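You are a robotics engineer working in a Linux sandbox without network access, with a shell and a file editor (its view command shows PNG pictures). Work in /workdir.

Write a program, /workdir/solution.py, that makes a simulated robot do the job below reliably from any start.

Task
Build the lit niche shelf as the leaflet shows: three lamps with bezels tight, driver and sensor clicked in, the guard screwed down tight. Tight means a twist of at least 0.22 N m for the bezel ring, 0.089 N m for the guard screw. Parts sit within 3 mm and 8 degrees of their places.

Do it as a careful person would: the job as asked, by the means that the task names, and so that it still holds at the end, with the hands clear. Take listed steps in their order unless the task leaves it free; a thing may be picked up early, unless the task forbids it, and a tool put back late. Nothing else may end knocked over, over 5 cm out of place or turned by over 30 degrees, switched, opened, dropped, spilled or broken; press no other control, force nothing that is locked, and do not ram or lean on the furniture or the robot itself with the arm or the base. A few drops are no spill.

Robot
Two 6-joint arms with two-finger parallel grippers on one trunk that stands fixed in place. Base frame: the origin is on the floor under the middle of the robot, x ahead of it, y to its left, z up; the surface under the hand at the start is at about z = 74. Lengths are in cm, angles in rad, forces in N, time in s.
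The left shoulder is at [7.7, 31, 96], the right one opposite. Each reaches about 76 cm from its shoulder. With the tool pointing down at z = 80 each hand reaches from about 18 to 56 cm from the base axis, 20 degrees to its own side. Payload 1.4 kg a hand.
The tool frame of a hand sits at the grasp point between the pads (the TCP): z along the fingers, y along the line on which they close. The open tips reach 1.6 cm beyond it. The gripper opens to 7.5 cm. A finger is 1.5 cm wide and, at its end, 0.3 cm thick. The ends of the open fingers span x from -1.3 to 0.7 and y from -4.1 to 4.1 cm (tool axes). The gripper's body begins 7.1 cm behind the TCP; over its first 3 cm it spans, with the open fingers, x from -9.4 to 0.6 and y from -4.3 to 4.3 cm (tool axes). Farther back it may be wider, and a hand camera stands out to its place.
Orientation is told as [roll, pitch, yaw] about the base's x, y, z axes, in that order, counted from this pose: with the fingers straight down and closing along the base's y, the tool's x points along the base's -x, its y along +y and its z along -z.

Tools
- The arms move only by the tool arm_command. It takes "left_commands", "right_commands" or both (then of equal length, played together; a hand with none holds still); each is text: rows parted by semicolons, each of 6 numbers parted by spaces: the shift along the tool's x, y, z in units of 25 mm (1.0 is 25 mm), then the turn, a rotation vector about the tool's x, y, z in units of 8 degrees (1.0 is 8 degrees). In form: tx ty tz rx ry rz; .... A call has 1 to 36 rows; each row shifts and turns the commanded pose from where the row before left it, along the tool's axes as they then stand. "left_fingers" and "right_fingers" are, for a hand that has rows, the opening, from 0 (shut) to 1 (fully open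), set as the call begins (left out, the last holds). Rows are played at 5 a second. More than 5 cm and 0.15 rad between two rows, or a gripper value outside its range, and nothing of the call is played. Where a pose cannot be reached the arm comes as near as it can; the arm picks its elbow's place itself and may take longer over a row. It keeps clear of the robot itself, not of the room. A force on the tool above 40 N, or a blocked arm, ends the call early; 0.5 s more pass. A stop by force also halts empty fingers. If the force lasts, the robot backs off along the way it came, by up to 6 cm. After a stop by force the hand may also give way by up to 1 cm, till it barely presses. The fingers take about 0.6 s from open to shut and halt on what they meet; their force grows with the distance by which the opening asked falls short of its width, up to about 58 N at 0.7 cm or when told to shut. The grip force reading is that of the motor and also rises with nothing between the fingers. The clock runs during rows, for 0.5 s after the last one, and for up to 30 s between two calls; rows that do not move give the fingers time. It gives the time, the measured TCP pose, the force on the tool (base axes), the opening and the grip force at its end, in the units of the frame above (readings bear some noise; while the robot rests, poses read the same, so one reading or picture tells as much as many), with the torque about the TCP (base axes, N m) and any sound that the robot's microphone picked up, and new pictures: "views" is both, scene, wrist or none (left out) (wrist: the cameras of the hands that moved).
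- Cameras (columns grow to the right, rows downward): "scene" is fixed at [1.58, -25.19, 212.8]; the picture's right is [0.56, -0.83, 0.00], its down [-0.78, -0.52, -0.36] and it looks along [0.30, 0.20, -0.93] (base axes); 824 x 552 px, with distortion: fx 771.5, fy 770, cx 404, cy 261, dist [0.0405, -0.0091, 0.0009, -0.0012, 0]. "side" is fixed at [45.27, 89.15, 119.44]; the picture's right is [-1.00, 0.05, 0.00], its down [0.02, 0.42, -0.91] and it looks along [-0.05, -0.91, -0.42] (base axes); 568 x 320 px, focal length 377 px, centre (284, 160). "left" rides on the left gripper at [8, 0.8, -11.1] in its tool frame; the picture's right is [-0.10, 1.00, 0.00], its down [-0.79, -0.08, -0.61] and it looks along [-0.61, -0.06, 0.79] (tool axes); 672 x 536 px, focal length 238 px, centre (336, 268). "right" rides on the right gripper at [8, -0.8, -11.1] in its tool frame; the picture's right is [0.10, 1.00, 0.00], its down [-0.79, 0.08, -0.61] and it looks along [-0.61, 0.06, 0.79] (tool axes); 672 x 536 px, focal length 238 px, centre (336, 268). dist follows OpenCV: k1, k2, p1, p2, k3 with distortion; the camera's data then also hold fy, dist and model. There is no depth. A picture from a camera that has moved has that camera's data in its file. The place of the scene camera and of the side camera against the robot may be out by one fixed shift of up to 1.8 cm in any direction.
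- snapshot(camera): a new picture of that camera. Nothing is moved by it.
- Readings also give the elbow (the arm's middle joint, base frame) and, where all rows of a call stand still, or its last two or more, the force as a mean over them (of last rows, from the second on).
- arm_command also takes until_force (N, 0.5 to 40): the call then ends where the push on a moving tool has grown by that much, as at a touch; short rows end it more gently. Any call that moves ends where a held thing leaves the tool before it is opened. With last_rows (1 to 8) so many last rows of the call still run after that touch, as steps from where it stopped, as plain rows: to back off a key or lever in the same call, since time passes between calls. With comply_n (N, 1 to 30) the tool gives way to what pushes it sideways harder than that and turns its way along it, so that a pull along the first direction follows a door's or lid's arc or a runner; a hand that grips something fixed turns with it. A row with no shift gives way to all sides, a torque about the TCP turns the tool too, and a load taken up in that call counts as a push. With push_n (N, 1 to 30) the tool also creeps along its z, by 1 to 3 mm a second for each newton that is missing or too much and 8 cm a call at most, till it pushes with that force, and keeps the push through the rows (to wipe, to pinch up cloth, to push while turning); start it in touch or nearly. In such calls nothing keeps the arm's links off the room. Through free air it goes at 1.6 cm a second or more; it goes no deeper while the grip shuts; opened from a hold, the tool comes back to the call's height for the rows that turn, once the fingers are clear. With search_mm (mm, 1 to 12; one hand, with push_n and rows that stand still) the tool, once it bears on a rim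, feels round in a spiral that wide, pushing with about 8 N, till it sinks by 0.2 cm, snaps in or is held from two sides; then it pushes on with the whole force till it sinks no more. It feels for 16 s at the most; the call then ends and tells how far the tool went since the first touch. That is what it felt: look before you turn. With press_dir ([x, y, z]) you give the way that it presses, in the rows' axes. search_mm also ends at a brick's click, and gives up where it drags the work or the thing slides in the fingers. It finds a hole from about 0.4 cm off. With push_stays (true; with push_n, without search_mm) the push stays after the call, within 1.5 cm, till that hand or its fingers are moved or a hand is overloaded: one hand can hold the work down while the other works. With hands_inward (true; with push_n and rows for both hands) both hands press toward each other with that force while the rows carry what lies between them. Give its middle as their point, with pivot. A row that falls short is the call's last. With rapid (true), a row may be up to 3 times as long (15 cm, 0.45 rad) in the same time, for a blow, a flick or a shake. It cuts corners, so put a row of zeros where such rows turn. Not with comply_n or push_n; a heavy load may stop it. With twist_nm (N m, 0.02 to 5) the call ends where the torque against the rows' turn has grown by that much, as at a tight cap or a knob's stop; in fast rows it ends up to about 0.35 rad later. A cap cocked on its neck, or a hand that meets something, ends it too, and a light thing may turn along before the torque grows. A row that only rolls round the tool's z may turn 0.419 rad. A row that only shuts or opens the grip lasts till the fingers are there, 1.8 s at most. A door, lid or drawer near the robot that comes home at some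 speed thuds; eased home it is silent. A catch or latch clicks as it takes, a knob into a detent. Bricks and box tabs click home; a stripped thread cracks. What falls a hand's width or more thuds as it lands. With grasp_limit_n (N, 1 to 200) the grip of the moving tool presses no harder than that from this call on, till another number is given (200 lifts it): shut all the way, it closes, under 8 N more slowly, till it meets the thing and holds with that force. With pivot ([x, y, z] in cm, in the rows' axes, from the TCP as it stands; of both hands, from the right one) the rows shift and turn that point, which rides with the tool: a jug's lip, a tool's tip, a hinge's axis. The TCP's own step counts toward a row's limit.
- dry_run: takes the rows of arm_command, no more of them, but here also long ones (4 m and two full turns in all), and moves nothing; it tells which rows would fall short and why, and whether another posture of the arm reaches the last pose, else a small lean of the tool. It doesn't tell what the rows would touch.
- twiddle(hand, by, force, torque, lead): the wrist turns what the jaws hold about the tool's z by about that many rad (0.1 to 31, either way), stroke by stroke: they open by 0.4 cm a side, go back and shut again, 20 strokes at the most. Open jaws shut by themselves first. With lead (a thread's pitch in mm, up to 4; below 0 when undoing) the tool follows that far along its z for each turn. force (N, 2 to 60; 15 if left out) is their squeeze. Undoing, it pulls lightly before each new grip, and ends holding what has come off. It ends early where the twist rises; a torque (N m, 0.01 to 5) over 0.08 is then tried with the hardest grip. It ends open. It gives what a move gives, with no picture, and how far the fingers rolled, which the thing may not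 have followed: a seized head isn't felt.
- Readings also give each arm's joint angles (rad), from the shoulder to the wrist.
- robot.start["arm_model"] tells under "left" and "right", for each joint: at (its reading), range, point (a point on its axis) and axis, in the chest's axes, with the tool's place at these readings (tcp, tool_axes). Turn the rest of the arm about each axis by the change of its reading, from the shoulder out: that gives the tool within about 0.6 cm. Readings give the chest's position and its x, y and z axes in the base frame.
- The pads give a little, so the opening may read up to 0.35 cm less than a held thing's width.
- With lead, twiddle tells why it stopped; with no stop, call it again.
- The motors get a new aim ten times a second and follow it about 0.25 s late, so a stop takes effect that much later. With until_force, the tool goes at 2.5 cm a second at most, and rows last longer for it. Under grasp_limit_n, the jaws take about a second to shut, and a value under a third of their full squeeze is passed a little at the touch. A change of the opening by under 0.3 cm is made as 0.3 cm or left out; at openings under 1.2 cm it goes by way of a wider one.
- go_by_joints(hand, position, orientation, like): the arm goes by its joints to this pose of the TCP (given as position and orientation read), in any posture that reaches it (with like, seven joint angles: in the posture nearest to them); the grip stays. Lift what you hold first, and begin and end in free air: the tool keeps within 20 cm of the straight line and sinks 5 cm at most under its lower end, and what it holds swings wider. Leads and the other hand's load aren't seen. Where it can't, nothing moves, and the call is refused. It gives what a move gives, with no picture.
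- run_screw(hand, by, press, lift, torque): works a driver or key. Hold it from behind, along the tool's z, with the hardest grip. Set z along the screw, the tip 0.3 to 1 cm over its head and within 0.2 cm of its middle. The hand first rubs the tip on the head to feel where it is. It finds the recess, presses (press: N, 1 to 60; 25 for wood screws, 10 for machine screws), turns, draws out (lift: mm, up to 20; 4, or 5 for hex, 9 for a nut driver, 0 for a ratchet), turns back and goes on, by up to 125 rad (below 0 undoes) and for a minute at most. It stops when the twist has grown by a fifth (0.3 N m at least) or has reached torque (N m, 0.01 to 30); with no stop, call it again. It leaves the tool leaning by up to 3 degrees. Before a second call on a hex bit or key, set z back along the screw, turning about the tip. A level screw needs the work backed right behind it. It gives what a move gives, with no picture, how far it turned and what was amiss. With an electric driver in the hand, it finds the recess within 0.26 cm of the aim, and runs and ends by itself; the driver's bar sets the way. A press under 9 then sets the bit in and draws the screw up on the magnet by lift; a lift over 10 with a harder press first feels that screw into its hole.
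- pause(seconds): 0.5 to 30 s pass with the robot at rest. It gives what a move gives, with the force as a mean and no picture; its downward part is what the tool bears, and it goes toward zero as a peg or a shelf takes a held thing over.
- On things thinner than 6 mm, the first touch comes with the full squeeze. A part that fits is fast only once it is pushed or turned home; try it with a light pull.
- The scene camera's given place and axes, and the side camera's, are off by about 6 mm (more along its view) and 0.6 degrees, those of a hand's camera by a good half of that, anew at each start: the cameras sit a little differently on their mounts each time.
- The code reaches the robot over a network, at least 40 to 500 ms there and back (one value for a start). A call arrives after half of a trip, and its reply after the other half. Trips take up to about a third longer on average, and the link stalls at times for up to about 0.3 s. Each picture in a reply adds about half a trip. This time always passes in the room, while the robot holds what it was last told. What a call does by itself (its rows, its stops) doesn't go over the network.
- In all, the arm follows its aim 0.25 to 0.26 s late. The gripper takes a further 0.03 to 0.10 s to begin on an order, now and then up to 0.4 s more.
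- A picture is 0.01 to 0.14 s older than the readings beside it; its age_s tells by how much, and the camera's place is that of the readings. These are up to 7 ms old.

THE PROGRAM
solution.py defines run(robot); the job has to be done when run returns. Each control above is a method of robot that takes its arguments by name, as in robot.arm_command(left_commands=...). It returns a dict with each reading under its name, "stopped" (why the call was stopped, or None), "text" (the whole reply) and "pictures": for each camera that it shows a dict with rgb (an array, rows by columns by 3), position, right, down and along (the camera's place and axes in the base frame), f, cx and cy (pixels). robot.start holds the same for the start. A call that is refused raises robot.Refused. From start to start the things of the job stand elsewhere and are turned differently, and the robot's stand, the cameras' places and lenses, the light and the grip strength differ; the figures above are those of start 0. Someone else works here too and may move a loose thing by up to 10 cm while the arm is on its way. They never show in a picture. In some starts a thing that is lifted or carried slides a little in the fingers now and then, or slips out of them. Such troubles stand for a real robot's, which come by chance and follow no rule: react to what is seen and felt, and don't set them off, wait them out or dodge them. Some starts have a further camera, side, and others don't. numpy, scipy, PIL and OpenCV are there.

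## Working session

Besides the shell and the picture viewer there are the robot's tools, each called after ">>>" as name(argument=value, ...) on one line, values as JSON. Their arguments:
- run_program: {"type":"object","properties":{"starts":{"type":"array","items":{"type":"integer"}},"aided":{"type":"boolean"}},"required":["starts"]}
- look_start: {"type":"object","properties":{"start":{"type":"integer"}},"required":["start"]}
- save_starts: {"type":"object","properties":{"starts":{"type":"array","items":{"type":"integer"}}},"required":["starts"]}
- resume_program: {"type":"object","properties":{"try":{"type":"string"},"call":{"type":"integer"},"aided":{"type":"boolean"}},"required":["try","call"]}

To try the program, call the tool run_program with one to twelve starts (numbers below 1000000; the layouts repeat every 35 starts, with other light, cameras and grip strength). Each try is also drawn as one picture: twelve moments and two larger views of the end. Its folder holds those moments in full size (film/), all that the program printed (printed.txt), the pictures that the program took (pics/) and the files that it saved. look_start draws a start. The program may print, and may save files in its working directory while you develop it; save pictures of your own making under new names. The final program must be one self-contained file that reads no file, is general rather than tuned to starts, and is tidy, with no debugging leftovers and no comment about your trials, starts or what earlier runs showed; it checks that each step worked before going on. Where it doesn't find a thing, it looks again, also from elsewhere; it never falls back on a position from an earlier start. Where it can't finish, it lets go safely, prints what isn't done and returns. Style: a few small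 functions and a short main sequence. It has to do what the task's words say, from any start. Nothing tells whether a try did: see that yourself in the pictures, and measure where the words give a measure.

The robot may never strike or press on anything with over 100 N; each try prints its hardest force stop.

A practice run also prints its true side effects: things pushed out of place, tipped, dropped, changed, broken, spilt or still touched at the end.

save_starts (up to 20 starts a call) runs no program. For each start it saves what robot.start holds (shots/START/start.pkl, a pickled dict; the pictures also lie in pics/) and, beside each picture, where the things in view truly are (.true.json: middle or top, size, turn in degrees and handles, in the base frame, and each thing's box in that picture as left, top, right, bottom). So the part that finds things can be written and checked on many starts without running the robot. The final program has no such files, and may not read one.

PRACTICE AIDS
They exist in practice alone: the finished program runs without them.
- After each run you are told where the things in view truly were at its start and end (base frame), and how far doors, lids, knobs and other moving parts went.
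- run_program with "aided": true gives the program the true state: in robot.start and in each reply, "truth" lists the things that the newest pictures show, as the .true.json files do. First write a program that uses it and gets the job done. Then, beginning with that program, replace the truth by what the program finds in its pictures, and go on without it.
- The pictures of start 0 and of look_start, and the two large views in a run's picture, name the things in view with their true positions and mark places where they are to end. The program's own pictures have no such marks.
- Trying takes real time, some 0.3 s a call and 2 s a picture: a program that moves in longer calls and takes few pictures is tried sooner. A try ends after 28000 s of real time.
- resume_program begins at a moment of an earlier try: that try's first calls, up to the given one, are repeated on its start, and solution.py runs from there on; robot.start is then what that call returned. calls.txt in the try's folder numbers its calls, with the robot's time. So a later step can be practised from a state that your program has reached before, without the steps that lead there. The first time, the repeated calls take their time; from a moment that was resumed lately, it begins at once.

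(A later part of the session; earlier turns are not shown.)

```bash
cd /workdir && cat src/a_geom.py src/d_arm.py
```

```text
from contextlib import suppress
from copy import copy
from dataclasses import dataclass, field

import cv2
import numpy as np
from scipy.linalg import block_diag
from scipy.spatial.transform import Rotation

TABLE = 74.0
X, Y, Z = np.eye(3)
PI = np.pi


class Trouble(Exception):
    """A step did not work out."""


class Stopped(Trouble):
    """A move ended early."""


# ---------------------------------------------------------------- poses (4 x 4, cm and rad)

def move(x=0.0, y=0.0, z=0.0):
    T = np.eye(4)
    T[:3, 3] = x, y, z
    return T


def turn(vector):
    T = np.eye(4)
    T[:3, :3] = cv2.Rodrigues(np.array(vector, float))[0]
    return T


def spin(axis, angle):
    """The turn about an axis for an angle, or the turns for an array of them."""
    K, a = np.pad(np.cross(np.eye(3), axis), (0, 1)), np.asarray(angle)[..., None, None]
    return np.eye(4) + np.sin(a) * K + (1 - np.cos(a)) * (K @ K)


def inv(T):
    out = np.eye(4)
    out[:3, :3] = T[:3, :3].T
    out[:3, 3] = -T[:3, 3] @ T[:3, :3]
    return out


def step_of(T):
    """Shift and rotation vector of a pose."""
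    return np.r_[T[:3, 3], Rotation.from_matrix(T[:3, :3]).as_rotvec()]


def pose_of(step):
    return move(*step[:3]) @ turn(step[3:])


def carry(T, points):
    return np.asarray(points) @ T[:3, :3].T + T[:3, 3]


def carry_all(poses, points):
    return points @ np.swapaxes(poses[..., :3, :3], -1, -2) + poses[..., None, :3, 3]


def between(A, B, t):
    return A @ pose_of(t * step_of(inv(A) @ B))


def raised(T, height):
    return move(z=height) @ T


def swung(T, vector):
    """The pose, turned where it stands by a rotation vector in the base's axes."""
    return move(*T[:3, 3]) @ turn(vector) @ move(*-T[:3, 3]) @ T


def norm(v):
    return np.linalg.norm(v, axis=-1)


def yaw_of(T):
    return np.arctan2(T[1, 0], T[0, 0])


def tilt_of(T):
    return np.arccos(np.clip(T[..., 2, 2], -1, 1))


def wrap(angle):
    return (angle + PI) % (2 * PI) - PI


def span(reach, step):
    n = round(reach / step)
    return np.arange(-n, n + 1) * step


def shifted(T, xs, ys, zs=(0.0,)):
    """The pose, shifted over a grid in the base's axes."""
    grid = np.stack(np.meshgrid(xs, ys, zs), -1).reshape(-1, 3)
    poses = np.tile(T, (len(grid), 1, 1))
    poses[:, :3, 3] += grid
    return poses


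def gap(T, half, points):
    """How far these points lie, seen from above, outside a rectangle round the pose."""
    c, s = np.cos(yaw_of(T)), np.sin(yaw_of(T))
    return norm(np.maximum(abs((points[..., :2] - T[:2, 3]) @ [[c, -s], [s, c]]) - half, 0))


def hand_at(point, yaw, tilt=0.0):
    """The tool at this point, fingers down, turned by `yaw` and then tilted so that its camera sinks."""
    return move(*point) @ turn(yaw * Z) @ turn(-tilt * Y) @ DOWN


# ---------------------------------------------------------------- the arms' kinematics

DOWN = np.diag([-1.0, 1.0, -1.0, 1.0])
SIDES = {"left": 1, "right": -1}
LOW = np.array([-2.58, -1.536, 0.30, -1.536, 0.035, -2.059])
HIGH = np.array([2.58, 2.059, 3.054, 1.536, 3.107, 2.059])
UPPER_ARM, FOREARM, WRIST, HAND = 26.4, np.array([24.5, 0, 6.0]), 7.4, np.array([4.4, 0, 16.63])
# The robot keeps these balls round a hand (middle, radius) out of these boxes round its body (middle, half sides).
HAND_BALLS = np.array([[8.4, 0, -11.3, 2], [-4.1, 0, -6.5, 7.2], [-2.2, 0, -1.7, 5]])
BODY_BOXES = np.array([[[1, 0, 72.3], [15, 44.5, 12.3]], [[6.1, 30, 98.7], [5.1, 3.7, 7.8]], [[-5.4, 0, 100], [8.6, 19, 30]]])


def links(q, sign):
    """The frames of the six joints, then that of the tool."""
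    q = np.moveaxis(q, -1, 0)
    out = [move(6, 30 * sign, 96) @ spin(Z, -sign * q[0])]
    out.append(out[-1] @ move(2) @ spin(Y, q[1]))
    out.append(out[-1] @ move(z=UPPER_ARM) @ spin(Y, q[2] - PI / 2))
    out.append(out[-1] @ move(*FOREARM) @ spin(Y, q[3] - PI / 2))
    out.append(out[-1] @ move(z=-WRIST) @ spin(X, sign * (q[4] - PI / 2)))
    out.append(out[-1] @ spin(Z, sign * q[5]))
    return out + [out[-1] @ DOWN @ move(*HAND)]


def forward(q, sign):
    return links(q, sign)[-1]


def inverse(T, sign):
    """Joint angles for a pose or a stack of poses; the elbow's angle is negative where it is too far."""
    wrist = T[..., :3, 3] - T[..., :3, :3] @ HAND - [6, 30 * sign, 96]
    swing = np.arctan2(wrist[..., 1], wrist[..., 0])
    R = T[..., :3, :3] * [-1, 1, -1]
    c, s = np.cos(swing)[..., None], np.sin(swing)[..., None]
    ahead, across = c * R[..., 0, :] + s * R[..., 1, :], c * R[..., 1, :] - s * R[..., 0, :]
    pitch = np.arctan2(ahead[..., 2], R[..., 2, 2])
    lean = -np.arcsin(np.clip(across[..., 2], -1, 1))
    roll = np.arctan2(across[..., 0], across[..., 1])
    x = norm(wrist[..., :2]) - 2 + WRIST * np.sin(pitch)
    z = wrist[..., 2] + WRIST * np.cos(pitch)
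    a, b = UPPER_ARM, norm(FOREARM)
    cosine = (x * x + z * z - a * a - b * b) / (2 * a * b)
    bend = np.arccos(np.clip(cosine, -1, 1))
    shoulder = np.arctan2(x, z) - np.arctan2(b * np.sin(bend), a + b * np.cos(bend))
    elbow = np.where(cosine > 1, -cosine, bend + np.arctan2(FOREARM[2], FOREARM[0]))
    return np.stack([-sign * swing, shoulder, elbow, pitch - shoulder - elbow + PI, PI / 2 + sign * lean,
                     sign * roll], -1)


def jacobian(q, sign):
    """How the tool shifts (m) and turns for each joint, in the base's axes."""
    *joints, tool = links(q, sign)
    axes = [-sign * Z, Y, Y, Y, sign * X, sign * Z]
    axes = np.array([F[:3, :3] @ a for F, a in zip(joints, axes)])
    return np.r_[np.cross(axes, [(tool - F)[:3, 3] / 100 for F in joints]).T, axes.T]


def body_clearance(poses):
    balls = carry_all(poses, HAND_BALLS[:, :3])
    balls[..., 1] = abs(balls[..., 1])
    outside = np.maximum(abs(balls[..., None, :] - BODY_BOXES[:, 0]) - BODY_BOXES[:, 1], 0)
    return (norm(outside).min(-1) - HAND_BALLS[:, 3]).min(-1)


# ---------------------------------------------------------------- one arm

OPEN = 7.5
CLEAR = 81.3
STIFFNESS = np.array([80.0, 80.0, 80.0, 10.0, 10.0, 10.0])
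BACKLASH = np.array([1.7, 0, 0, 0, 0, 0.5]) / 1000
RUN_IN = np.outer([4, 4, 3.2, 2.4, 1.8, 1.3, 0.9, 0.6, 0.3, 0], [-6, -10, -12, 10, -8, -6]) / 1000
# An arm's errors: the zeros of its six joints, then a shift and a tilt of the whole arm.
USUAL_ERRORS = np.array([0, 0.005, 0, 0, 0, 0, 0, 0, 0.3, 0, -0.012])
ERROR_SPREAD = np.array([0.012, 0.009, 0.009, 0.05, 0.035, 0.05, 3, 3, 3, 0.006, 0.006])


class Arm:
    """An arm with soft joints. `q` are its joints as read, `aim` as commanded, `pose` is where the tool truly is."""

    def __init__(self, robot, side):
        self.robot, self.side, self.sign = robot, side, SIDES[side]
        self.shoulder = np.array([6.0, 30 * self.sign])
        self.mount = CAMERA[side]
        self.set_errors(USUAL_ERRORS)
        self.q, self.play, self.bias = None, np.zeros(6), np.zeros(6)
        self.load = None        # what it holds, as a part whose pose is in the tool's frame
        self.weight = 0.0
        self.parked = self.clicked = False
        self.read(robot.start)
        self.aim = self.q

    def set_errors(self, errors):
        middle = move(42, 20 * self.sign, 82)
        self.offset, self.frame = errors[:6], middle @ pose_of(np.r_[errors[6:], 0]) @ inv(middle)

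    def first_doubt(self):
        """The covariance of its errors, which leave the tool within a centimetre or so in front of the robot."""
        sure = np.diag(1 / ERROR_SPREAD ** 2)
        for x, y in ((30, 10), (48, 10), (48, 35), (30, 45)):
            J = 100 * jacobian(inverse(hand_at([x, y * self.sign, 82], 0), self.sign), self.sign)[:3]
            J = np.c_[J, np.eye(3), np.cross([X, Y], [x - 42, (y - 20) * self.sign, 0]).T]
            sure += J.T @ J / 0.7 ** 2
        return np.linalg.inv(sure)

    def read(self, reply):
        tool = move(*reply[self.side + "_position"])
        tool[:3, :3] = Rotation.from_euler("xyz", reply[self.side + "_orientation"]).as_matrix()
        q = inverse(tool @ DOWN, self.sign)
        if self.q is not None:
            self.play = np.clip(self.play + self.q - q, -BACKLASH, BACKLASH)
        self.q, self.reply = q, reply
        self.width, self.squeeze = reply[self.side + "_width"], reply[self.side + "_grasp_force"]

    def slack(self, q):
        """What the true joint angles have over the readings: zero errors and sag."""
        s, e, w, r = np.moveaxis(q[..., 1:5], -1, 0)
        reach = UPPER_ARM * np.sin(s) - FOREARM[0] * np.sin(-s - e) - FOREARM[2] * np.cos(s + e)
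        return self.offset + np.stack([0 * s, 0.00026 * (reach - 33), 0 * s, 0.011 * np.sin(s + e + w),
                                       0.0107 * np.cos(r), 0 * s], -1)

    @property
    def joints(self):
        return self.q + self.slack(self.q) + self.play

    @property
    def pose(self):
        return self.frame @ forward(self.joints, self.sign)

    @property
    def holds(self):
        return self.load is not None and self.width > 0.7 * self.load.kind.width - 0.35

    def margins(self, poses):
        """The angle that each joint has left at these poses, then the hand's room from the body (dm)."""
        q = inverse(inv(self.frame) @ poses, self.sign)
        both = np.array([q - self.slack(q), inverse(poses, self.sign)])
        room = (body_clearance(forward(both[0], self.sign)) - 0.7) / 10
        return np.concatenate([np.minimum(both - LOW, HIGH - both).min(0), room[..., None]], -1)

    def within_reach(self, T, margin=0.13):
        """The pose, shifted as far as is needed to leave elbow and wrist this angle and to clear the body."""
        back = np.r_[self.shoulder - T[:2, 3], 0] / norm(self.shoulder - T[:2, 3])
        while self.margins(T)[2:4].min() < margin and norm(self.shoulder - T[:2, 3]) > 20:
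            T = move(*0.2 * back) @ T
        while self.margins(T)[6] < margin and T[0, 3] < 36:
            T = move(0.2, 0, 0.1) @ T
        return T

    def aim_at(self, T, push=0.0):
        """The joint command that brings the tool to a pose, where it then pushes down with this many N."""
        T = self.within_reach(move(*self.bias[:3]) @ swung(T, self.bias[3:]), 0.02)
        true = inverse(inv(self.frame) @ T, self.sign)
        bend = jacobian(true, self.sign)[2] * (self.weight - push) / STIFFNESS
        return np.clip(true - self.slack(true) + bend, LOW + 0.005, HIGH - 0.005)

    def send(self, aims, width=None, rest=0, **options):
        """Command these joint angles one after the other."""
        rows = []
        for aim in aims:
            n = int(abs(aim - self.aim).max() / 0.25) + 1
            while True:
                poses = [forward(q, self.sign) for q in np.linspace(self.aim, aim, n + 1)]
                steps = np.array([step_of(inv(a) @ b) for a, b in zip(poses, poses[1:])])
                excess = max(norm(steps[:, :3]).max() / 4, norm(steps[:, 3:]).max() / 0.14)
                if excess <= 1:
                    break
                n = int(n * excess) + 1
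            rows += list(steps)
            self.aim = aim
        self.run_rows(rows + [np.zeros(6)] * rest, width, **options)

    def run_rows(self, rows, width=None, **options):
        self.parked = False
        if width is not None:
            options[self.side + "_fingers"] = float(np.clip(width / OPEN, 0, 1))
        rows = [" ".join(f"{v:.6f}" for v in row / np.repeat([2.5, np.radians(8)], 3)) for row in rows]
        for first in range(0, len(rows), 36):
            self.read(self.robot.arm_command(**{self.side + "_commands": ";".join(rows[first:first + 36])}, **options))
            trace("send", self)
            self.clicked |= "snap" in self.reply["text"] or "click" in self.reply["text"]
            if self.reply["stopped"] or "out of reach" in self.reply["text"]:
                self.aim = self.q
                raise Stopped(f"the {self.side} arm was stopped: {self.reply['stopped'] or 'out of reach'}")

    def straight(self, goal, step=2.0, **options):
        here = self.pose
        whole = step_of(inv(here) @ goal)
        n = int(max(norm(whole[:3]) / step, norm(whole[3:]) / 0.1)) + 1
        self.send([self.aim_at(between(here, goal, t)) for t in np.arange(1, n + 1) / n], **options)

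    def aloft(self, T):
        """The pose, raised till the hand and its load clear all that stands on the table."""
        points = hand_points(self.width)
        if self.load:
            points = np.r_[points, carry(self.load.pose, self.load.kind.outline())]
        return self.within_reach(raised(T, max(0, CLEAR - carry(T, points)[:, 2].min())))

    def travel(self, goal, **options):
        """Go up, across and down."""
        here = self.pose
        whole = step_of(inv(here) @ goal)
        if norm(whole[3:]) < 0.1 and norm((goal - here)[:2, 3]) < 2.5 and goal[2, 3] > here[2, 3] - 1:
            return self.straight(goal, **options)
        ends = [inverse(self.aloft(T), self.sign) for T in (here, goal)]
        path = [self.aloft(forward(q, self.sign)) for q in np.linspace(*ends, int(abs(ends[1] - ends[0]).max() / 0.11) + 2)]
        path = [path[0]] * int(path[0][2, 3] > here[2, 3] + 1) + path + [path[-1]] * int(path[-1][2, 3] > goal[2, 3] + 1)
        self.bias = self.bias / 2
        self.send([self.aim_at(T) for T in path + [goal]], **options)

    def lower(self, goal, last=0.0):
        """Come down on a pose, the last cm in a straight line; gives the tool's miss.

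        All joints run in the same way each time, so that their friction always holds them back alike.
        """
        top, here = raised(goal, last), self.pose
        path = [self.aim_at(raised(here, top[2, 3] + 1 - here[2, 3]))] * int(here[2, 3] < top[2, 3] - 0.3)
        path += list(np.clip(self.aim_at(top) + RUN_IN, LOW + 0.005, HIGH - 0.005))
        path += [self.aim_at(raised(goal, z)) for z in np.linspace(last, 0, int(np.ceil(last / 0.3)) + 1)[1:]]
        self.send(path, rest=1)
        pose = self.pose
        return np.r_[(pose - goal)[:3, 3], goal[:3, :3] @ step_of(inv(goal) @ pose)[3:]]

    def rehearse(self, goal, within=0.07, tries=3):
        """Come down in free air, to learn by how much the tool misses."""
        for k in range(tries):
            miss = self.lower(goal)
            trace("rehearse", miss * [10, 10, 10, 57, 57, 57])
            good = norm(miss[:3] * [1, 1, 0.4]) < within
            self.bias = self.bias - np.clip(miss, -1, 1) * np.repeat([0.85, 0.6], 3) / (1 + 0.7 * k + good)
            if good:
                break

    def press(self, force, at=None, rest=1, **options):
        self.send([self.aim_at(self.pose if at is None else at, force)], rest=rest, **options)

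    def open(self, width):
        self.send([], width=width, rest=2)

    def shut(self, force):
        """Close the fingers gently, then squeeze with this many N."""
        self.send([], width=0, rest=4, grasp_limit_n=min(force, 12))
        for more in (0, 3, -3, 150):
            if self.squeeze > min(0.8 * force, 40) or self.width < 0.3:
                break
            self.send([], width=0, rest=2, grasp_limit_n=min(force + more, 200))

    def jump(self, goal):
        """Go to a pose by the joints, which also makes the commanded pose known again after a stop."""
        self.bias = np.zeros(6)
        aim = self.aim_at(goal)
        told = forward(aim, self.sign)
        angles = Rotation.from_matrix((told @ DOWN)[:3, :3]).as_euler("xyz")
        try:
            self.read(self.robot.go_by_joints(hand=self.side, position=told[:3, 3].tolist(), orientation=angles.tolist()))
        except self.robot.Refused as refusal:
            raise Stopped(f"the {self.side} arm could not go by its joints") from refusal
        self.aim = self.q if self.reply["stopped"] else aim

    def park(self):
        """Go out of the scene camera's way."""
        if not self.parked:
            goal = hand_at([22, 50 * self.sign, 92], 0.8 * self.sign)
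            if self.pose[2, 3] < 90:
                self.travel(raised(goal, -1))
            self.jump(goal)
            self.parked = True

    def viewpoint(self, point, swing=0.0, height=6.0):
        """A pose from which the hand's camera sees this point well."""
        way = point[:2] - self.shoulder
        tilt = np.clip((norm(way) - 40) / 36, 0, 0.65)
        return self.within_reach(hand_at(point + height * Z, np.arctan2(way[1], way[0]) + swing, tilt), 0.2)

    def look(self):
        self.send([], rest=1, views="wrist")
        view = View(self.reply["pictures"][self.side], self.pose @ self.mount)
        for sign in (-1, 1):
            for part in (np.r_[FINGER_INSIDE[:6], FINGER_OUTSIDE[:5]],
                         np.r_[FINGER_INSIDE[4:], FINGER_OUTSIDE[4:], FINGER_ROOT]):
                view.hide(carry(self.pose, on_finger(part, self.width, sign)))
        view.hide(carry(self.pose, [[x, y, -6.2] for x in (0.3, -40) for y in (-7, 7)] + [[6, y, -14] for y in (-7, 7)]))
        return view

    def outline(self):
        """Sets of points whose hulls cover the arm."""
        frames, cube = links(self.joints, self.sign), shifted(move(), *[(-4.5, 4.5)] * 3)[:, :3, 3]
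        limbs = [np.r_[frames[a][:3, 3] + cube, frames[b][:3, 3] + cube] for a, b in ((0, 2), (2, 3), (3, 5))]
        return limbs + [carry(self.pose, [[x, y, z] for x, z in ((1, 2), (-10, -6), (11, -10), (0, -18)) for y in (-5.5, 5.5)])]

    def calibrate_camera(self, picture):
        """Find how the camera sits on the hand, from the outline of the fingers."""
        view, edges = View(picture, CAMERA[self.side]), finger_edges(self.width)
        poses = shifted(move(), span(0.9, 0.1), span(0.9, 0.1), span(0.6, 0.3))
        start = poses[np.argmax(edge_scores(view, edges[::2], poses))]
        fit = Fit([view], lambda eye: edges, move(), [0.3] * 3 + [0.005] * 3, (5, 3, 2, 2, 2), start)
        trace("camera", self.side, fit.share, step_of(fit.pose))
        if fit.share > 0.75:
            self.mount = inv(fit.pose) @ CAMERA[self.side]
        return fit.share > 0.75
```

```bash
cd /workdir && cat src/b_vision.py src/c_models.py
```

```text
# ---------------------------------------------------------------- pictures and edge models

class View:
    """A picture with the pose of its camera and a mask of what the gripper leaves free."""

    def __init__(self, picture, pose=None):
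        self.rgb = picture["rgb"]
        self.image = cv2.GaussianBlur(self.rgb.astype(np.float32), (0, 0), 0.6)
        self.free = np.ones(self.rgb.shape[:2], np.float32)
        self.focal = np.array([picture["f"], picture.get("fy", picture["f"])])
        self.centre = np.array([picture["cx"], picture["cy"]]) - 0.5
        self.dist = picture.get("dist")
        if pose is None:
            pose = move(*picture["position"])
            axes = np.array([picture["right"], picture["down"], picture["along"]]).T
            pose[:3, :3] = Rotation.from_matrix(axes).as_matrix()
        self.pose = pose

    @property
    def eye(self):
        return self.pose[:3, 3]

    def project(self, points):
        local = (points - self.eye) @ self.pose[:3, :3]
        u = local[..., :2] / np.maximum(local[..., 2:], 0.01)
        if self.dist is not None:
            k1, k2, p1, p2, k3 = self.dist
            x, y = u[..., 0], u[..., 1]
            r = x * x + y * y
            g = 1 + r * (k1 + r * (k2 + r * k3))
            u = np.stack([x * g + 2 * p1 * x * y + p2 * (r + 2 * x * x),
                          y * g + p1 * (r + 2 * y * y) + 2 * p2 * x * y], -1)
        return u * self.focal + self.centre

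    def hide(self, points, margin=2):
        """Mask the outline of these points."""
        hull = cv2.convexHull(np.clip(self.project(points), -3000, 3000).round().astype(np.int32))
        cv2.fillConvexPoly(self.free, hull, 0)
        cv2.polylines(self.free, [hull], True, 0, 2 * margin + 1)


def sample(image, pixels):
    """The image at these places; zero outside it."""
    flat = np.asarray(pixels, np.float32).reshape(-1, 2)
    padded = np.r_[flat, np.zeros((-len(flat) % 512, 2), np.float32)].reshape(-1, 512, 2)
    out = cv2.remap(image, padded, None, cv2.INTER_LINEAR).reshape((-1,) + image.shape[2:])
    return out[:len(flat)].reshape(pixels.shape[:-1] + image.shape[2:])


# An edge model has a row for each point: place, direction along the edge, direction across it,
# and the mix of red, green and blue that rises in that direction.
LIGHTER = np.array([0.6, 0.4, 0.0])
BLUER = np.array([0.0, 0.0, 1.0])
PALER = np.array([-1.15, 0.75, 0.75])


def arc(centre, radius, rises, n=32, start=0.0, end=2 * PI):
    a = start + (np.arange(n) + 0.5) / n * (end - start)
    out = np.c_[np.cos(a), np.sin(a), 0 * a]
    return np.c_[centre + radius * out, np.cross(Z, out), out, np.tile(rises, (n, 1))]


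def line(a, b, across, rises, step=0.5):
    a, b = np.array(a, float), np.array(b, float)
    n = max(1, round(norm(b - a) / step))
    t = (np.arange(n)[:, None] + 0.5) / n
    return np.c_[a + t * (b - a), np.tile(np.r_[(b - a) / norm(b - a), across, rises], (n, 1))]


def rectangle(centre, x, y, rises, step=0.5, corner=0.15):
    c = np.array(centre, float)
    sides = [line(c + s * x * X - (y - corner) * Y, c + s * x * X + (y - corner) * Y, s * X, rises, step) for s in (-1, 1)]
    sides += [line(c + s * y * Y - (x - corner) * X, c + s * y * Y + (x - corner) * X, s * Y, rises, step) for s in (-1, 1)]
    return np.vstack(sides)


def drum(eye, radius, top, bottom, rises, n=36):
    """The outline of a cylinder about z, seen from `eye`."""
    facing = np.arctan2(eye[1], eye[0])
    half = np.arccos(min(1, radius / (norm(eye[:2]) + 1e-9)))
    rows = []
    for z, seen in ((top, eye[2] > top), (bottom, eye[2] < bottom)):
        a, b = (half, 2 * PI - half) if seen else (-half, half)
        rows.append(arc(z * Z, radius, rises, round(n * (b - a) / 2 / PI), facing + a, facing + b))
    if half > 0.5:
        for a in (facing - half, facing + half):
            out = np.array([np.cos(a), np.sin(a), 0])
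            rows.append(line(radius * out + top * Z, radius * out + bottom * Z, out, rises, 2 * PI * radius / n))
    return np.vstack(rows)


def placed(T, edges):
    return np.c_[carry(T, edges[:, :3]), edges[:, 3:6] @ T[:3, :3].T, edges[:, 6:9] @ T[:3, :3].T, edges[:, 9:]]


def unhidden(edges, eye, T, half, radius, height=3.0):
    """The edge points that a prism with its top at `T` leaves in sight."""
    points = carry(inv(T), edges[:, :3])
    ways = carry(inv(T), eye) - points
    rays = points + np.geomspace(0.1, 5, 20)[:, None, None] * ways / norm(ways)[:, None]
    return edges[~((gap(move(), half, rays) < radius) & (abs(rays[..., 2] + height / 2) < height / 2)).any(0)]


def draw_edges(view, edges, poses):
    """Pixel, direction along and direction across for each edge point, at one pose or a stack of poses."""
    R = np.swapaxes(poses[..., :3, :3], -1, -2)
    points = carry_all(poses, edges[:, :3])
    u = view.project(points)
    along = view.project(points + 0.01 * edges[:, 3:6] @ R) - u
    along /= norm(along)[..., None] + 1e-12
    across = along[..., ::-1] * [1, -1]
    outward = view.project(points + 0.01 * edges[:, 6:9] @ R) - u
    return u, along, across * np.sign((across * outward).sum(-1, keepdims=True))


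def find_edges(view, edges, T, reach):
    """For each edge point the best matching edge within reach: its pixel, its normal and a weight."""
    u, along, across = draw_edges(view, edges, T)
    s = np.arange(-reach - 1, reach + 1.01, 0.5)
    strip = u[:, None] + s[:, None] * across[:, None]
    colours = sum(sample(view.image, strip + k * along[:, None]) for k in (-1, 0, 1)) / 3
    level = (colours * edges[:, None, 9:]).sum(-1)
    rise = level[:, 2:] - level[:, :-2]
    before, at, after, s = rise[:, :-2], rise[:, 1:-1], rise[:, 2:], s[2:-2]
    peaks = at * (at >= before) * (at >= after) * (sample(view.free, strip[:, 2:-2]) > 0.9)
    best = np.arange(len(u)), np.argmax(peaks * np.exp(-0.5 * (s / reach) ** 2), 1)
    offset = s[best[1]] + 0.25 * (before - after)[best] / np.minimum((before - 2 * at + after)[best], -1e-6)
    seen = (sample(view.free, u) > 0.9) & (sample(view.free, u + 3 * across) + sample(view.free, u - 3 * across) > 0.9)
    weight = np.minimum(peaks[best] / 15, 1) * (peaks[best] > 2.5) * seen
    return u + np.where(weight > 0, offset, 0)[:, None] * across, across, weight, seen


class Fit:
    """The pose at which a model's edges follow those of the pictures, and how well they do.

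    `model` gives the edges for a place of the eye in its own frame. The pose is held to `guess` within `spread`
    (shifts and turns along `axes`, else along the guess's own axes). Light areas may glare by a part of a pixel,
    and the model's size may be off by the share `scale`.
    """

    def __init__(self, views, model, guess, spread, reaches=(5, 3, 2, 2), start=None, axes=None, scale=1e-4):
        T, flaws, turned = (guess if start is None else start), np.zeros(2), np.eye(8)
        if axes is not None:
            turned[:6, :6] = np.kron(np.eye(2), axes[:3, :3].T @ guess[:3, :3])
        prior = turned.T @ np.diag(1 / np.r_[spread, 0.15, scale] ** 2) @ turned
        for reach in reaches:
            self.edges = [model(carry(inv(T), view.eye)) for view in views]
            matches = [find_edges(view, edges, T, reach) for view, edges in zip(views, self.edges)]
            weight, seen = (np.concatenate([match[k] for match in matches]) for k in (2, 3))
            for k in range(3):
                rows = np.vstack([self.misses(*each, T) for each in zip(views, self.edges, matches)])
                J, miss = rows[:, :8], rows[:, 8] - rows[:, 6:8] @ flaws
                w = weight / (1 + (miss / max(0.45, reach / (1.5 + 1.5 * k))) ** 2) ** 2 / 0.5 ** 2
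                back = np.r_[step_of(inv(T) @ guess), -flaws]
                change = np.linalg.solve(J.T @ (J * w[:, None]) + prior, J.T @ (w * miss) + prior @ back)
                T, flaws = T @ pose_of(change[:6]), flaws + change[6:]
        self.pose = T
        self.agrees = (weight > 0) & (abs(miss) < 0.8)
        self.count = int(self.agrees.sum())
        self.share = self.count / max(seen.sum(), 1)
        self.score = (weight * np.exp(-(miss / 0.8) ** 2)).sum()

    @staticmethod
    def misses(view, edges, match, T):
        """For each edge point: how its miss depends on the pose, the glare and the size; then the miss."""
        found, across = match[:2]
        points = carry(T, edges[:, :3])
        u = view.project(points)
        slope = np.stack([((view.project(points + 1e-3 * a) - u) * across).sum(1) * 1e3 for a in T[:3, :3].T], 1)
        return np.c_[slope, np.cross(edges[:, :3], slope), np.sign(edges[:, 9:].sum(1)), (slope * edges[:, :3]).sum(1),
                     ((found - u) * across).sum(1)]


def edge_scores(view, edges, poses, blur=1.5):
    """How well the picture's edges follow the model at each of these poses."""
    u, _, across = draw_edges(view, edges, poses)
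    image = cv2.GaussianBlur(view.image, (0, 0), blur)
    ahead, behind = u + blur * across, u - blur * across
    rise = ((sample(image, ahead) - sample(image, behind)) * edges[:, 9:]).sum(-1)
    free = np.minimum(sample(view.free, ahead), sample(view.free, behind)) > 0.9
    return (np.tanh(rise / 20) * free).sum(-1)


# ---------------------------------------------------------------- shapes of the gripper and the shelf

CAMERA = {"left": pose_of([8.04, 0.785, -11.13, -0.496, -0.548, 1.601]),
          "right": pose_of([8.04, -0.785, -11.13, -0.533, -0.484, 1.415])}
FINGER_INSIDE = np.array([[0.45, 0.02, 1.55], [-0.55, 0.02, 1.51], [-0.87, 0.02, 1.27], [-1.11, 0.02, 0.92],
                          [-1.61, 0.03, 0.33], [-2.13, 0.04, -0.24], [-2.9, 0.09, -1.08], [-3.66, 0.15, -1.89],
                          [-4.43, 0.2, -2.74]])
FINGER_OUTSIDE = np.array([[0.52, 0.3, 1.34], [0.52, 0.43, 0.69], [0.53, 0.55, 0.0], [0.55, 0.69, -0.81],
                           [0.55, 0.83, -1.39], [0.58, 1.04, -1.93], [0.59, 1.43, -2.86], [0.58, 1.93, -4.04],
                           [0.55, 2.24, -4.71], [0.47, 2.5, -5.41]])
FINGER_ROOT = np.array([[0.5, 2.6, -7.0], [0.5, 0.3, -7.0], [-7.0, 0.3, -5.5]])


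def on_finger(points, width, sign):
    return (np.asarray(points) + width / 2 * Y) * [1, sign, 1]


def hand_points(width):
    """Points on the fingers, the gripper's body and its camera."""
    sides = ((1.55, -0.55, 0.3), (1.0, -1.05, 0.4), (0.2, -1.7, 0.55), (-1.1, -2.9, 0.8), (-2.8, -4.4, 1.4), (-5.5, -7, 2.5))
    finger = [p for z, x, y in sides for p in ([0.53, y, z], [x, 0.25, z], [0.53, 0, z])]
    body = [[x, y, -7.1] for x in (-9.4, -4.4, 0.6) for y in (-4.3, 0, 4.3)]
    camera = [[x, y, z] for x, z in ((10.8, -12.1), (9.1, -10.2), (6.6, -10.2)) for y in (-2.2, 0, 2.2)]
    return np.vstack([on_finger(finger, width, 1), on_finger(finger, width, -1), body, camera])


def finger_edges(width):
    rows = []
    for sign in (-1, 1):
        for outline, across in ((FINGER_INSIDE, -Y), (FINGER_OUTSIDE, Y)):
            p = on_finger(outline, width, sign)
            rows += [line(a, b, sign * across, LIGHTER, 0.2) for a, b in zip(p, p[1:])]
        rows.append(line(*on_finger([[0.51, 0.05, 1.55], [0.51, 0.25, 1.55]], width, sign), X + Z, LIGHTER, 0.07))
    return np.vstack(rows)


LAMPS = [np.array([x, -4.2, 0]) for x in (-9.6, 0, 9.6)]
KEY = np.array([0, 3.7, 0])
POCKET = np.array([-3.2, 4.8, 0])
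SCREW_HOLES = [POCKET + 7.3 * s * X for s in (-1, 1)]
SENSOR_HOLE = np.array([10.8, 4.8, 0])
SHELF_TOP = TABLE + 2.8


def shelf_edges():
    rows = [arc(c, 2.635, LIGHTER) for c in LAMPS] + [arc(c + KEY, 0.315, LIGHTER, 8) for c in LAMPS]
    rows += [arc(c, 0.21, LIGHTER, 8) for c in SCREW_HOLES] + [arc(SENSOR_HOLE, 0.81, LIGHTER, 16)]
    rows += [rectangle(POCKET, 5.535, 1.84, LIGHTER), rectangle([0, 0, 0], 15, 8.5, BLUER - 0.7 * X, 1.0, 0.5)]
    for s in (-1, 1):
        h = 0.155 * s
        rows += [line([a, 1.5 + h, 0], [b, 1.5 + h, 0], s * Y, -BLUER) for a, b in ((-9.2, -0.5), (0.5, 9.1))]
        rows += [line([x + h, a, 0], [x + h, b, 0], s * X, -BLUER, 0.3) for x, a, b in
                 ((-9.6, 0.1, 1.2), (0, 0.1, 1.2), (0, 1.8, 2.8), (9.6, 0.1, 1.2), (10.8, 1.8, 3.7))]
    return np.vstack(rows)


SHELF_EDGES = shelf_edges()


# ---------------------------------------------------------------- shapes of the parts; each has its top at z = 0

def housing_edges(eye):
    tab = [line([0.6 * s, 3.0, -1], [0.6 * s, 4.1, -1], s * X, -PALER, 0.14) for s in (-1, 1)]
    tab.append(line([-0.45, 4.2, -1], [0.45, 4.2, -1], Y, -PALER, 0.14))
    flange = arc([0, 0, -1], 2.88, -PALER, 48, PI / 2 + 0.25, 2.5 * PI - 0.25)
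    return np.vstack([arc([0, 0, 0], 2.115, LIGHTER, 44), unhidden(np.vstack([flange] + tab), eye, move(), 0, 2.6)])


def module_edges(eye):
    marks = [rectangle([1.412 * s, 0, 0.01], 0.3, 0.11, LIGHTER, 0.12, 0.05) for s in (-1, 1)]
    return np.vstack([arc([0, 0, 0], 2.092, -PALER, 44), arc([0, 0, 0.03], 0.875, BLUER, 24)] + marks)


def diffuser_edges(eye):
    return arc([0, 0, 0], 2.41, -PALER, 64)


def bezel_edges(eye):
    facing = np.arctan2(eye[1], eye[0])
    return np.vstack([drum(eye, 2.815, 0, -2.28, LIGHTER, 60), arc([0, 0, 0], 2.03, -LIGHTER, 16, facing - 1, facing + 1)])


def sensor_edges(eye):
    stem = unhidden(drum(eye, 0.76, -1.0, -2.2, -PALER, 24), eye, move(), 0, 1.15, 1.0)
    if eye[2] > 0:
        face = np.vstack([arc([0, 0, -0.06], 1.07, -PALER, 28), arc([0, 0, 0.02], 0.375, -BLUER + X, 20)])
        return face if eye[2] > 0.6 * norm(eye) else np.r_[face, stem]
    flange = unhidden(arc([0, 0, -1.0], 1.05, -PALER, 28), eye, move(z=-1.0), 0, 0.85, 1.2)
    return np.r_[flange, arc([0, 0, -2.2], 0.76, -LIGHTER, 24)]


def driver_edges(eye):
    return np.vstack([rectangle([0, 0, 0], 5.545, 1.82, -PALER), rectangle([3.73, 0, 0], 0.8, 0.4, BLUER, 0.15, 0.08)])


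def guard_edges(eye):
    top = rectangle([0, 0, 0], 5.85, 2.12, -PALER)
    top = top[abs(top[:, 1]) > 1.1]
    wall = ((eye - top[:, :3]) * top[:, 6:9]).sum(1) > 2
    foot = placed(move(z=-1.3), top[wall])
    top[wall, 9:], foot[:, 9:] = -LIGHTER, LIGHTER
    rows = [top, foot]
    for s in (-1, 1):
        rows += [line([x + 0.12 * s, -1.1, 0], [x + 0.12 * s, 1.1, 0], s * X, LIGHTER, 0.7) for x in span(4, 0.8)]
        rows += [line([x - 0.05, 1.3 * s, 0], [x + 0.05, 1.3 * s, 0], s * Y, LIGHTER) for x in span(4, 0.8)]
        tab = [line([6.1 * s, y, -1.15], [8.1 * s, y, -1.15], y / 0.95 * Y, -PALER, 0.3) for y in (-0.95, 0.95)]
        tab.append(line([8.2 * s, -0.8, -1.15], [8.2 * s, 0.8, -1.15], s * X, -PALER, 0.25))
        rows.append(unhidden(np.vstack(tab), eye, move(), (5.85, 2.15), 0.1))
    return np.vstack(rows)


def head_edges(eye):
    return arc([0, 0, -0.14], 0.39, -LIGHTER, 24)


# Colours as lightness and blueness over the table's wood, then how far each may be off.
BLACK, METAL, GREY = (-1.0, 0.33, 0.45, 0.17), (0.0, 0.31, 0.45, 0.12), (-0.25, 0.37, 0.25, 0.12)
WHITE, CREAM, YELLOW = (0.36, 0.3, 0.22, 0.12), (0.36, 0.15, 0.16, 0.07), (0.2, -0.85, 0.3, 0.6)
SENSOR_TOP = (0.3, 0.4, 0.35, 0.3)
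TABLE_WOOD, SHADED, ORANGE = (-0.05, 0.0, 0.22, 0.12), (-0.4, 0.02, 0.6, 0.17), (-0.15, -0.22, 0.4, 0.14)


@dataclass(eq=False)
class Kind:
    """A kind of part. Seen from above it is a rectangle of half sides `half`, grown by `radius`."""
    name: str
    radius: float
    height: float
    looks: list             # colours, each with the distances from the rectangle between which it shows
    edges: object
    width: float            # between the pads
    depth: float            # how far the fingers reach down its sides
    seats: list = ()        # where its top belongs on the shelf
    entry: float = 0.0      # how far over its seat it meets the rim of its hole
    short: float = 0.0      # how far over its seat it stays till it is pressed or turned home
    ways: int = 0           # in how many turns it fits; 0 for all
    half: tuple = (0, 0)
    handles: tuple = ((0, 0),)
    weight: float = 0.0
    leans: float = 0.0      # how far it may lean where it lies
    lying: float = 0.0      # its tilt when it lies on its side, if it is apt to
    profile: tuple = ()     # radius and depth of rings round it, unless it is as wide all the way down

    def outline(self):
        a = np.arange(16) * PI / 8 + 0.01
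        out = np.c_[np.cos(a), np.sin(a)]
        rings = self.profile or ((self.radius, 0), (self.radius, self.height))
        return np.vstack([np.c_[r * out + np.sign(out) * self.half, 0 * a - depth] for r, depth in rings])

    def resting(self, R, point):
        """The pose in which it rests on a point when it is turned like this."""
        middle = carry(R, -self.height / 2 * Z)
        return move(*point - np.r_[middle[:2], carry(R, self.outline())[:, 2].min()]) @ R

    def on_side(self, n, tilt=None):
        return [turn(a * Z) @ turn((self.lying if tilt is None else tilt) * Y) for a in np.arange(n) * 2 * PI / n]


def over(points, height):
    return [move(*point + height * Z) for point in points]


SHELF = Kind("shelf", 0.5, 2.8, [(ORANGE, 0, 0.3)], lambda eye: SHELF_EDGES, 4.68, 1.0,
             ways=1, half=(14.5, 8), handles=((0.1, 0.7),), weight=8.0)
HOUSING = Kind("lamp housing", 2.9, 2.6, [(BLACK, 0, 1.4), (METAL, 2.2, 2.6)], housing_edges, 4.86, 0.5,
               over(LAMPS, 1.2), 1.4, ways=1, leans=0.35)
MODULE = Kind("light module", 2.1, 2.4, [(YELLOW, 0, 0.6), (WHITE, 1.2, 1.8)], module_edges, 4.1, 0.75,
              over(LAMPS, 2.1), 1.5, ways=2, leans=0.8)
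DIFFUSER = Kind("diffuser", 2.45, 1.2, [(CREAM, 0, 2.2)], diffuser_edges, 4.76, 0.8, over(LAMPS, 2.4), 0.9,
                leans=0.3)
BEZEL = Kind("bezel ring", 2.85, 2.3, [(BLACK, 2.0, 2.7), (SHADED, 3.6, 4.2)], bezel_edges, 5.62, 1.2,
             over(LAMPS, 2.7), 2.0, 0.45, leans=0.3)
SENSOR = Kind("touch sensor", 1.1, 2.2, [(SENSOR_TOP, 0, 0.9), (SHADED, 1.6, 2.1), (SHADED, 1.6, 2.1)], sensor_edges,
              2.1, 0.55, over([SENSOR_HOLE], 1.0), 1.2, 0.25, leans=0.3, lying=1.45,
              profile=((1.1, 0), (1.1, 1.0), (0.76, 2.2)))
DRIVER = Kind("plug-in driver", 0.3, 3.2, [(WHITE, 0, 0.2)], driver_edges, 3.55, 0.8, over([POCKET], 1.0), 2.2, 0.25,
              ways=1, half=(5.2, 1.5), handles=((2.0, 0), (0, 0)), leans=0.4)
GUARD = Kind("driver guard", 0.3, 1.3, [(GREY, 0, 0.2)], guard_edges, 4.25, 0.95, over([POCKET], 1.3), 1.0,
             ways=2, half=(5.55, 1.85), handles=((0, 0), (3, 0), (-3, 0)), leans=0.3)
SCREW = Kind("guard screw", 0.4, 1.75, [], head_edges, 0.8, 0.33, over(SCREW_HOLES, 0.67), 1.25, 1.0, lying=1.39,
             profile=((0.2, 0), (0.4, 0.14), (0.4, 0.52), (0.2, 0.52), (0.2, 1.6), (0.1, 1.75)))
PARTS = [HOUSING, MODULE, DIFFUSER, BEZEL, SENSOR, DRIVER, GUARD, SCREW]


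@dataclass(eq=False)
class Part:
    kind: Kind
    pose: np.ndarray
    sightings: list = field(default_factory=list)   # lines of sight through its top, as pairs of points

    @property
    def middle(self):
        return carry(self.pose, -self.kind.height / 2 * Z)

    def distance(self, points):
        """How far these points lie outside it, seen from above."""
        centre = move(*self.middle) @ turn(yaw_of(self.pose) * Z)
        return np.maximum(gap(centre, self.kind.half, points) - self.kind.radius, 0)
```

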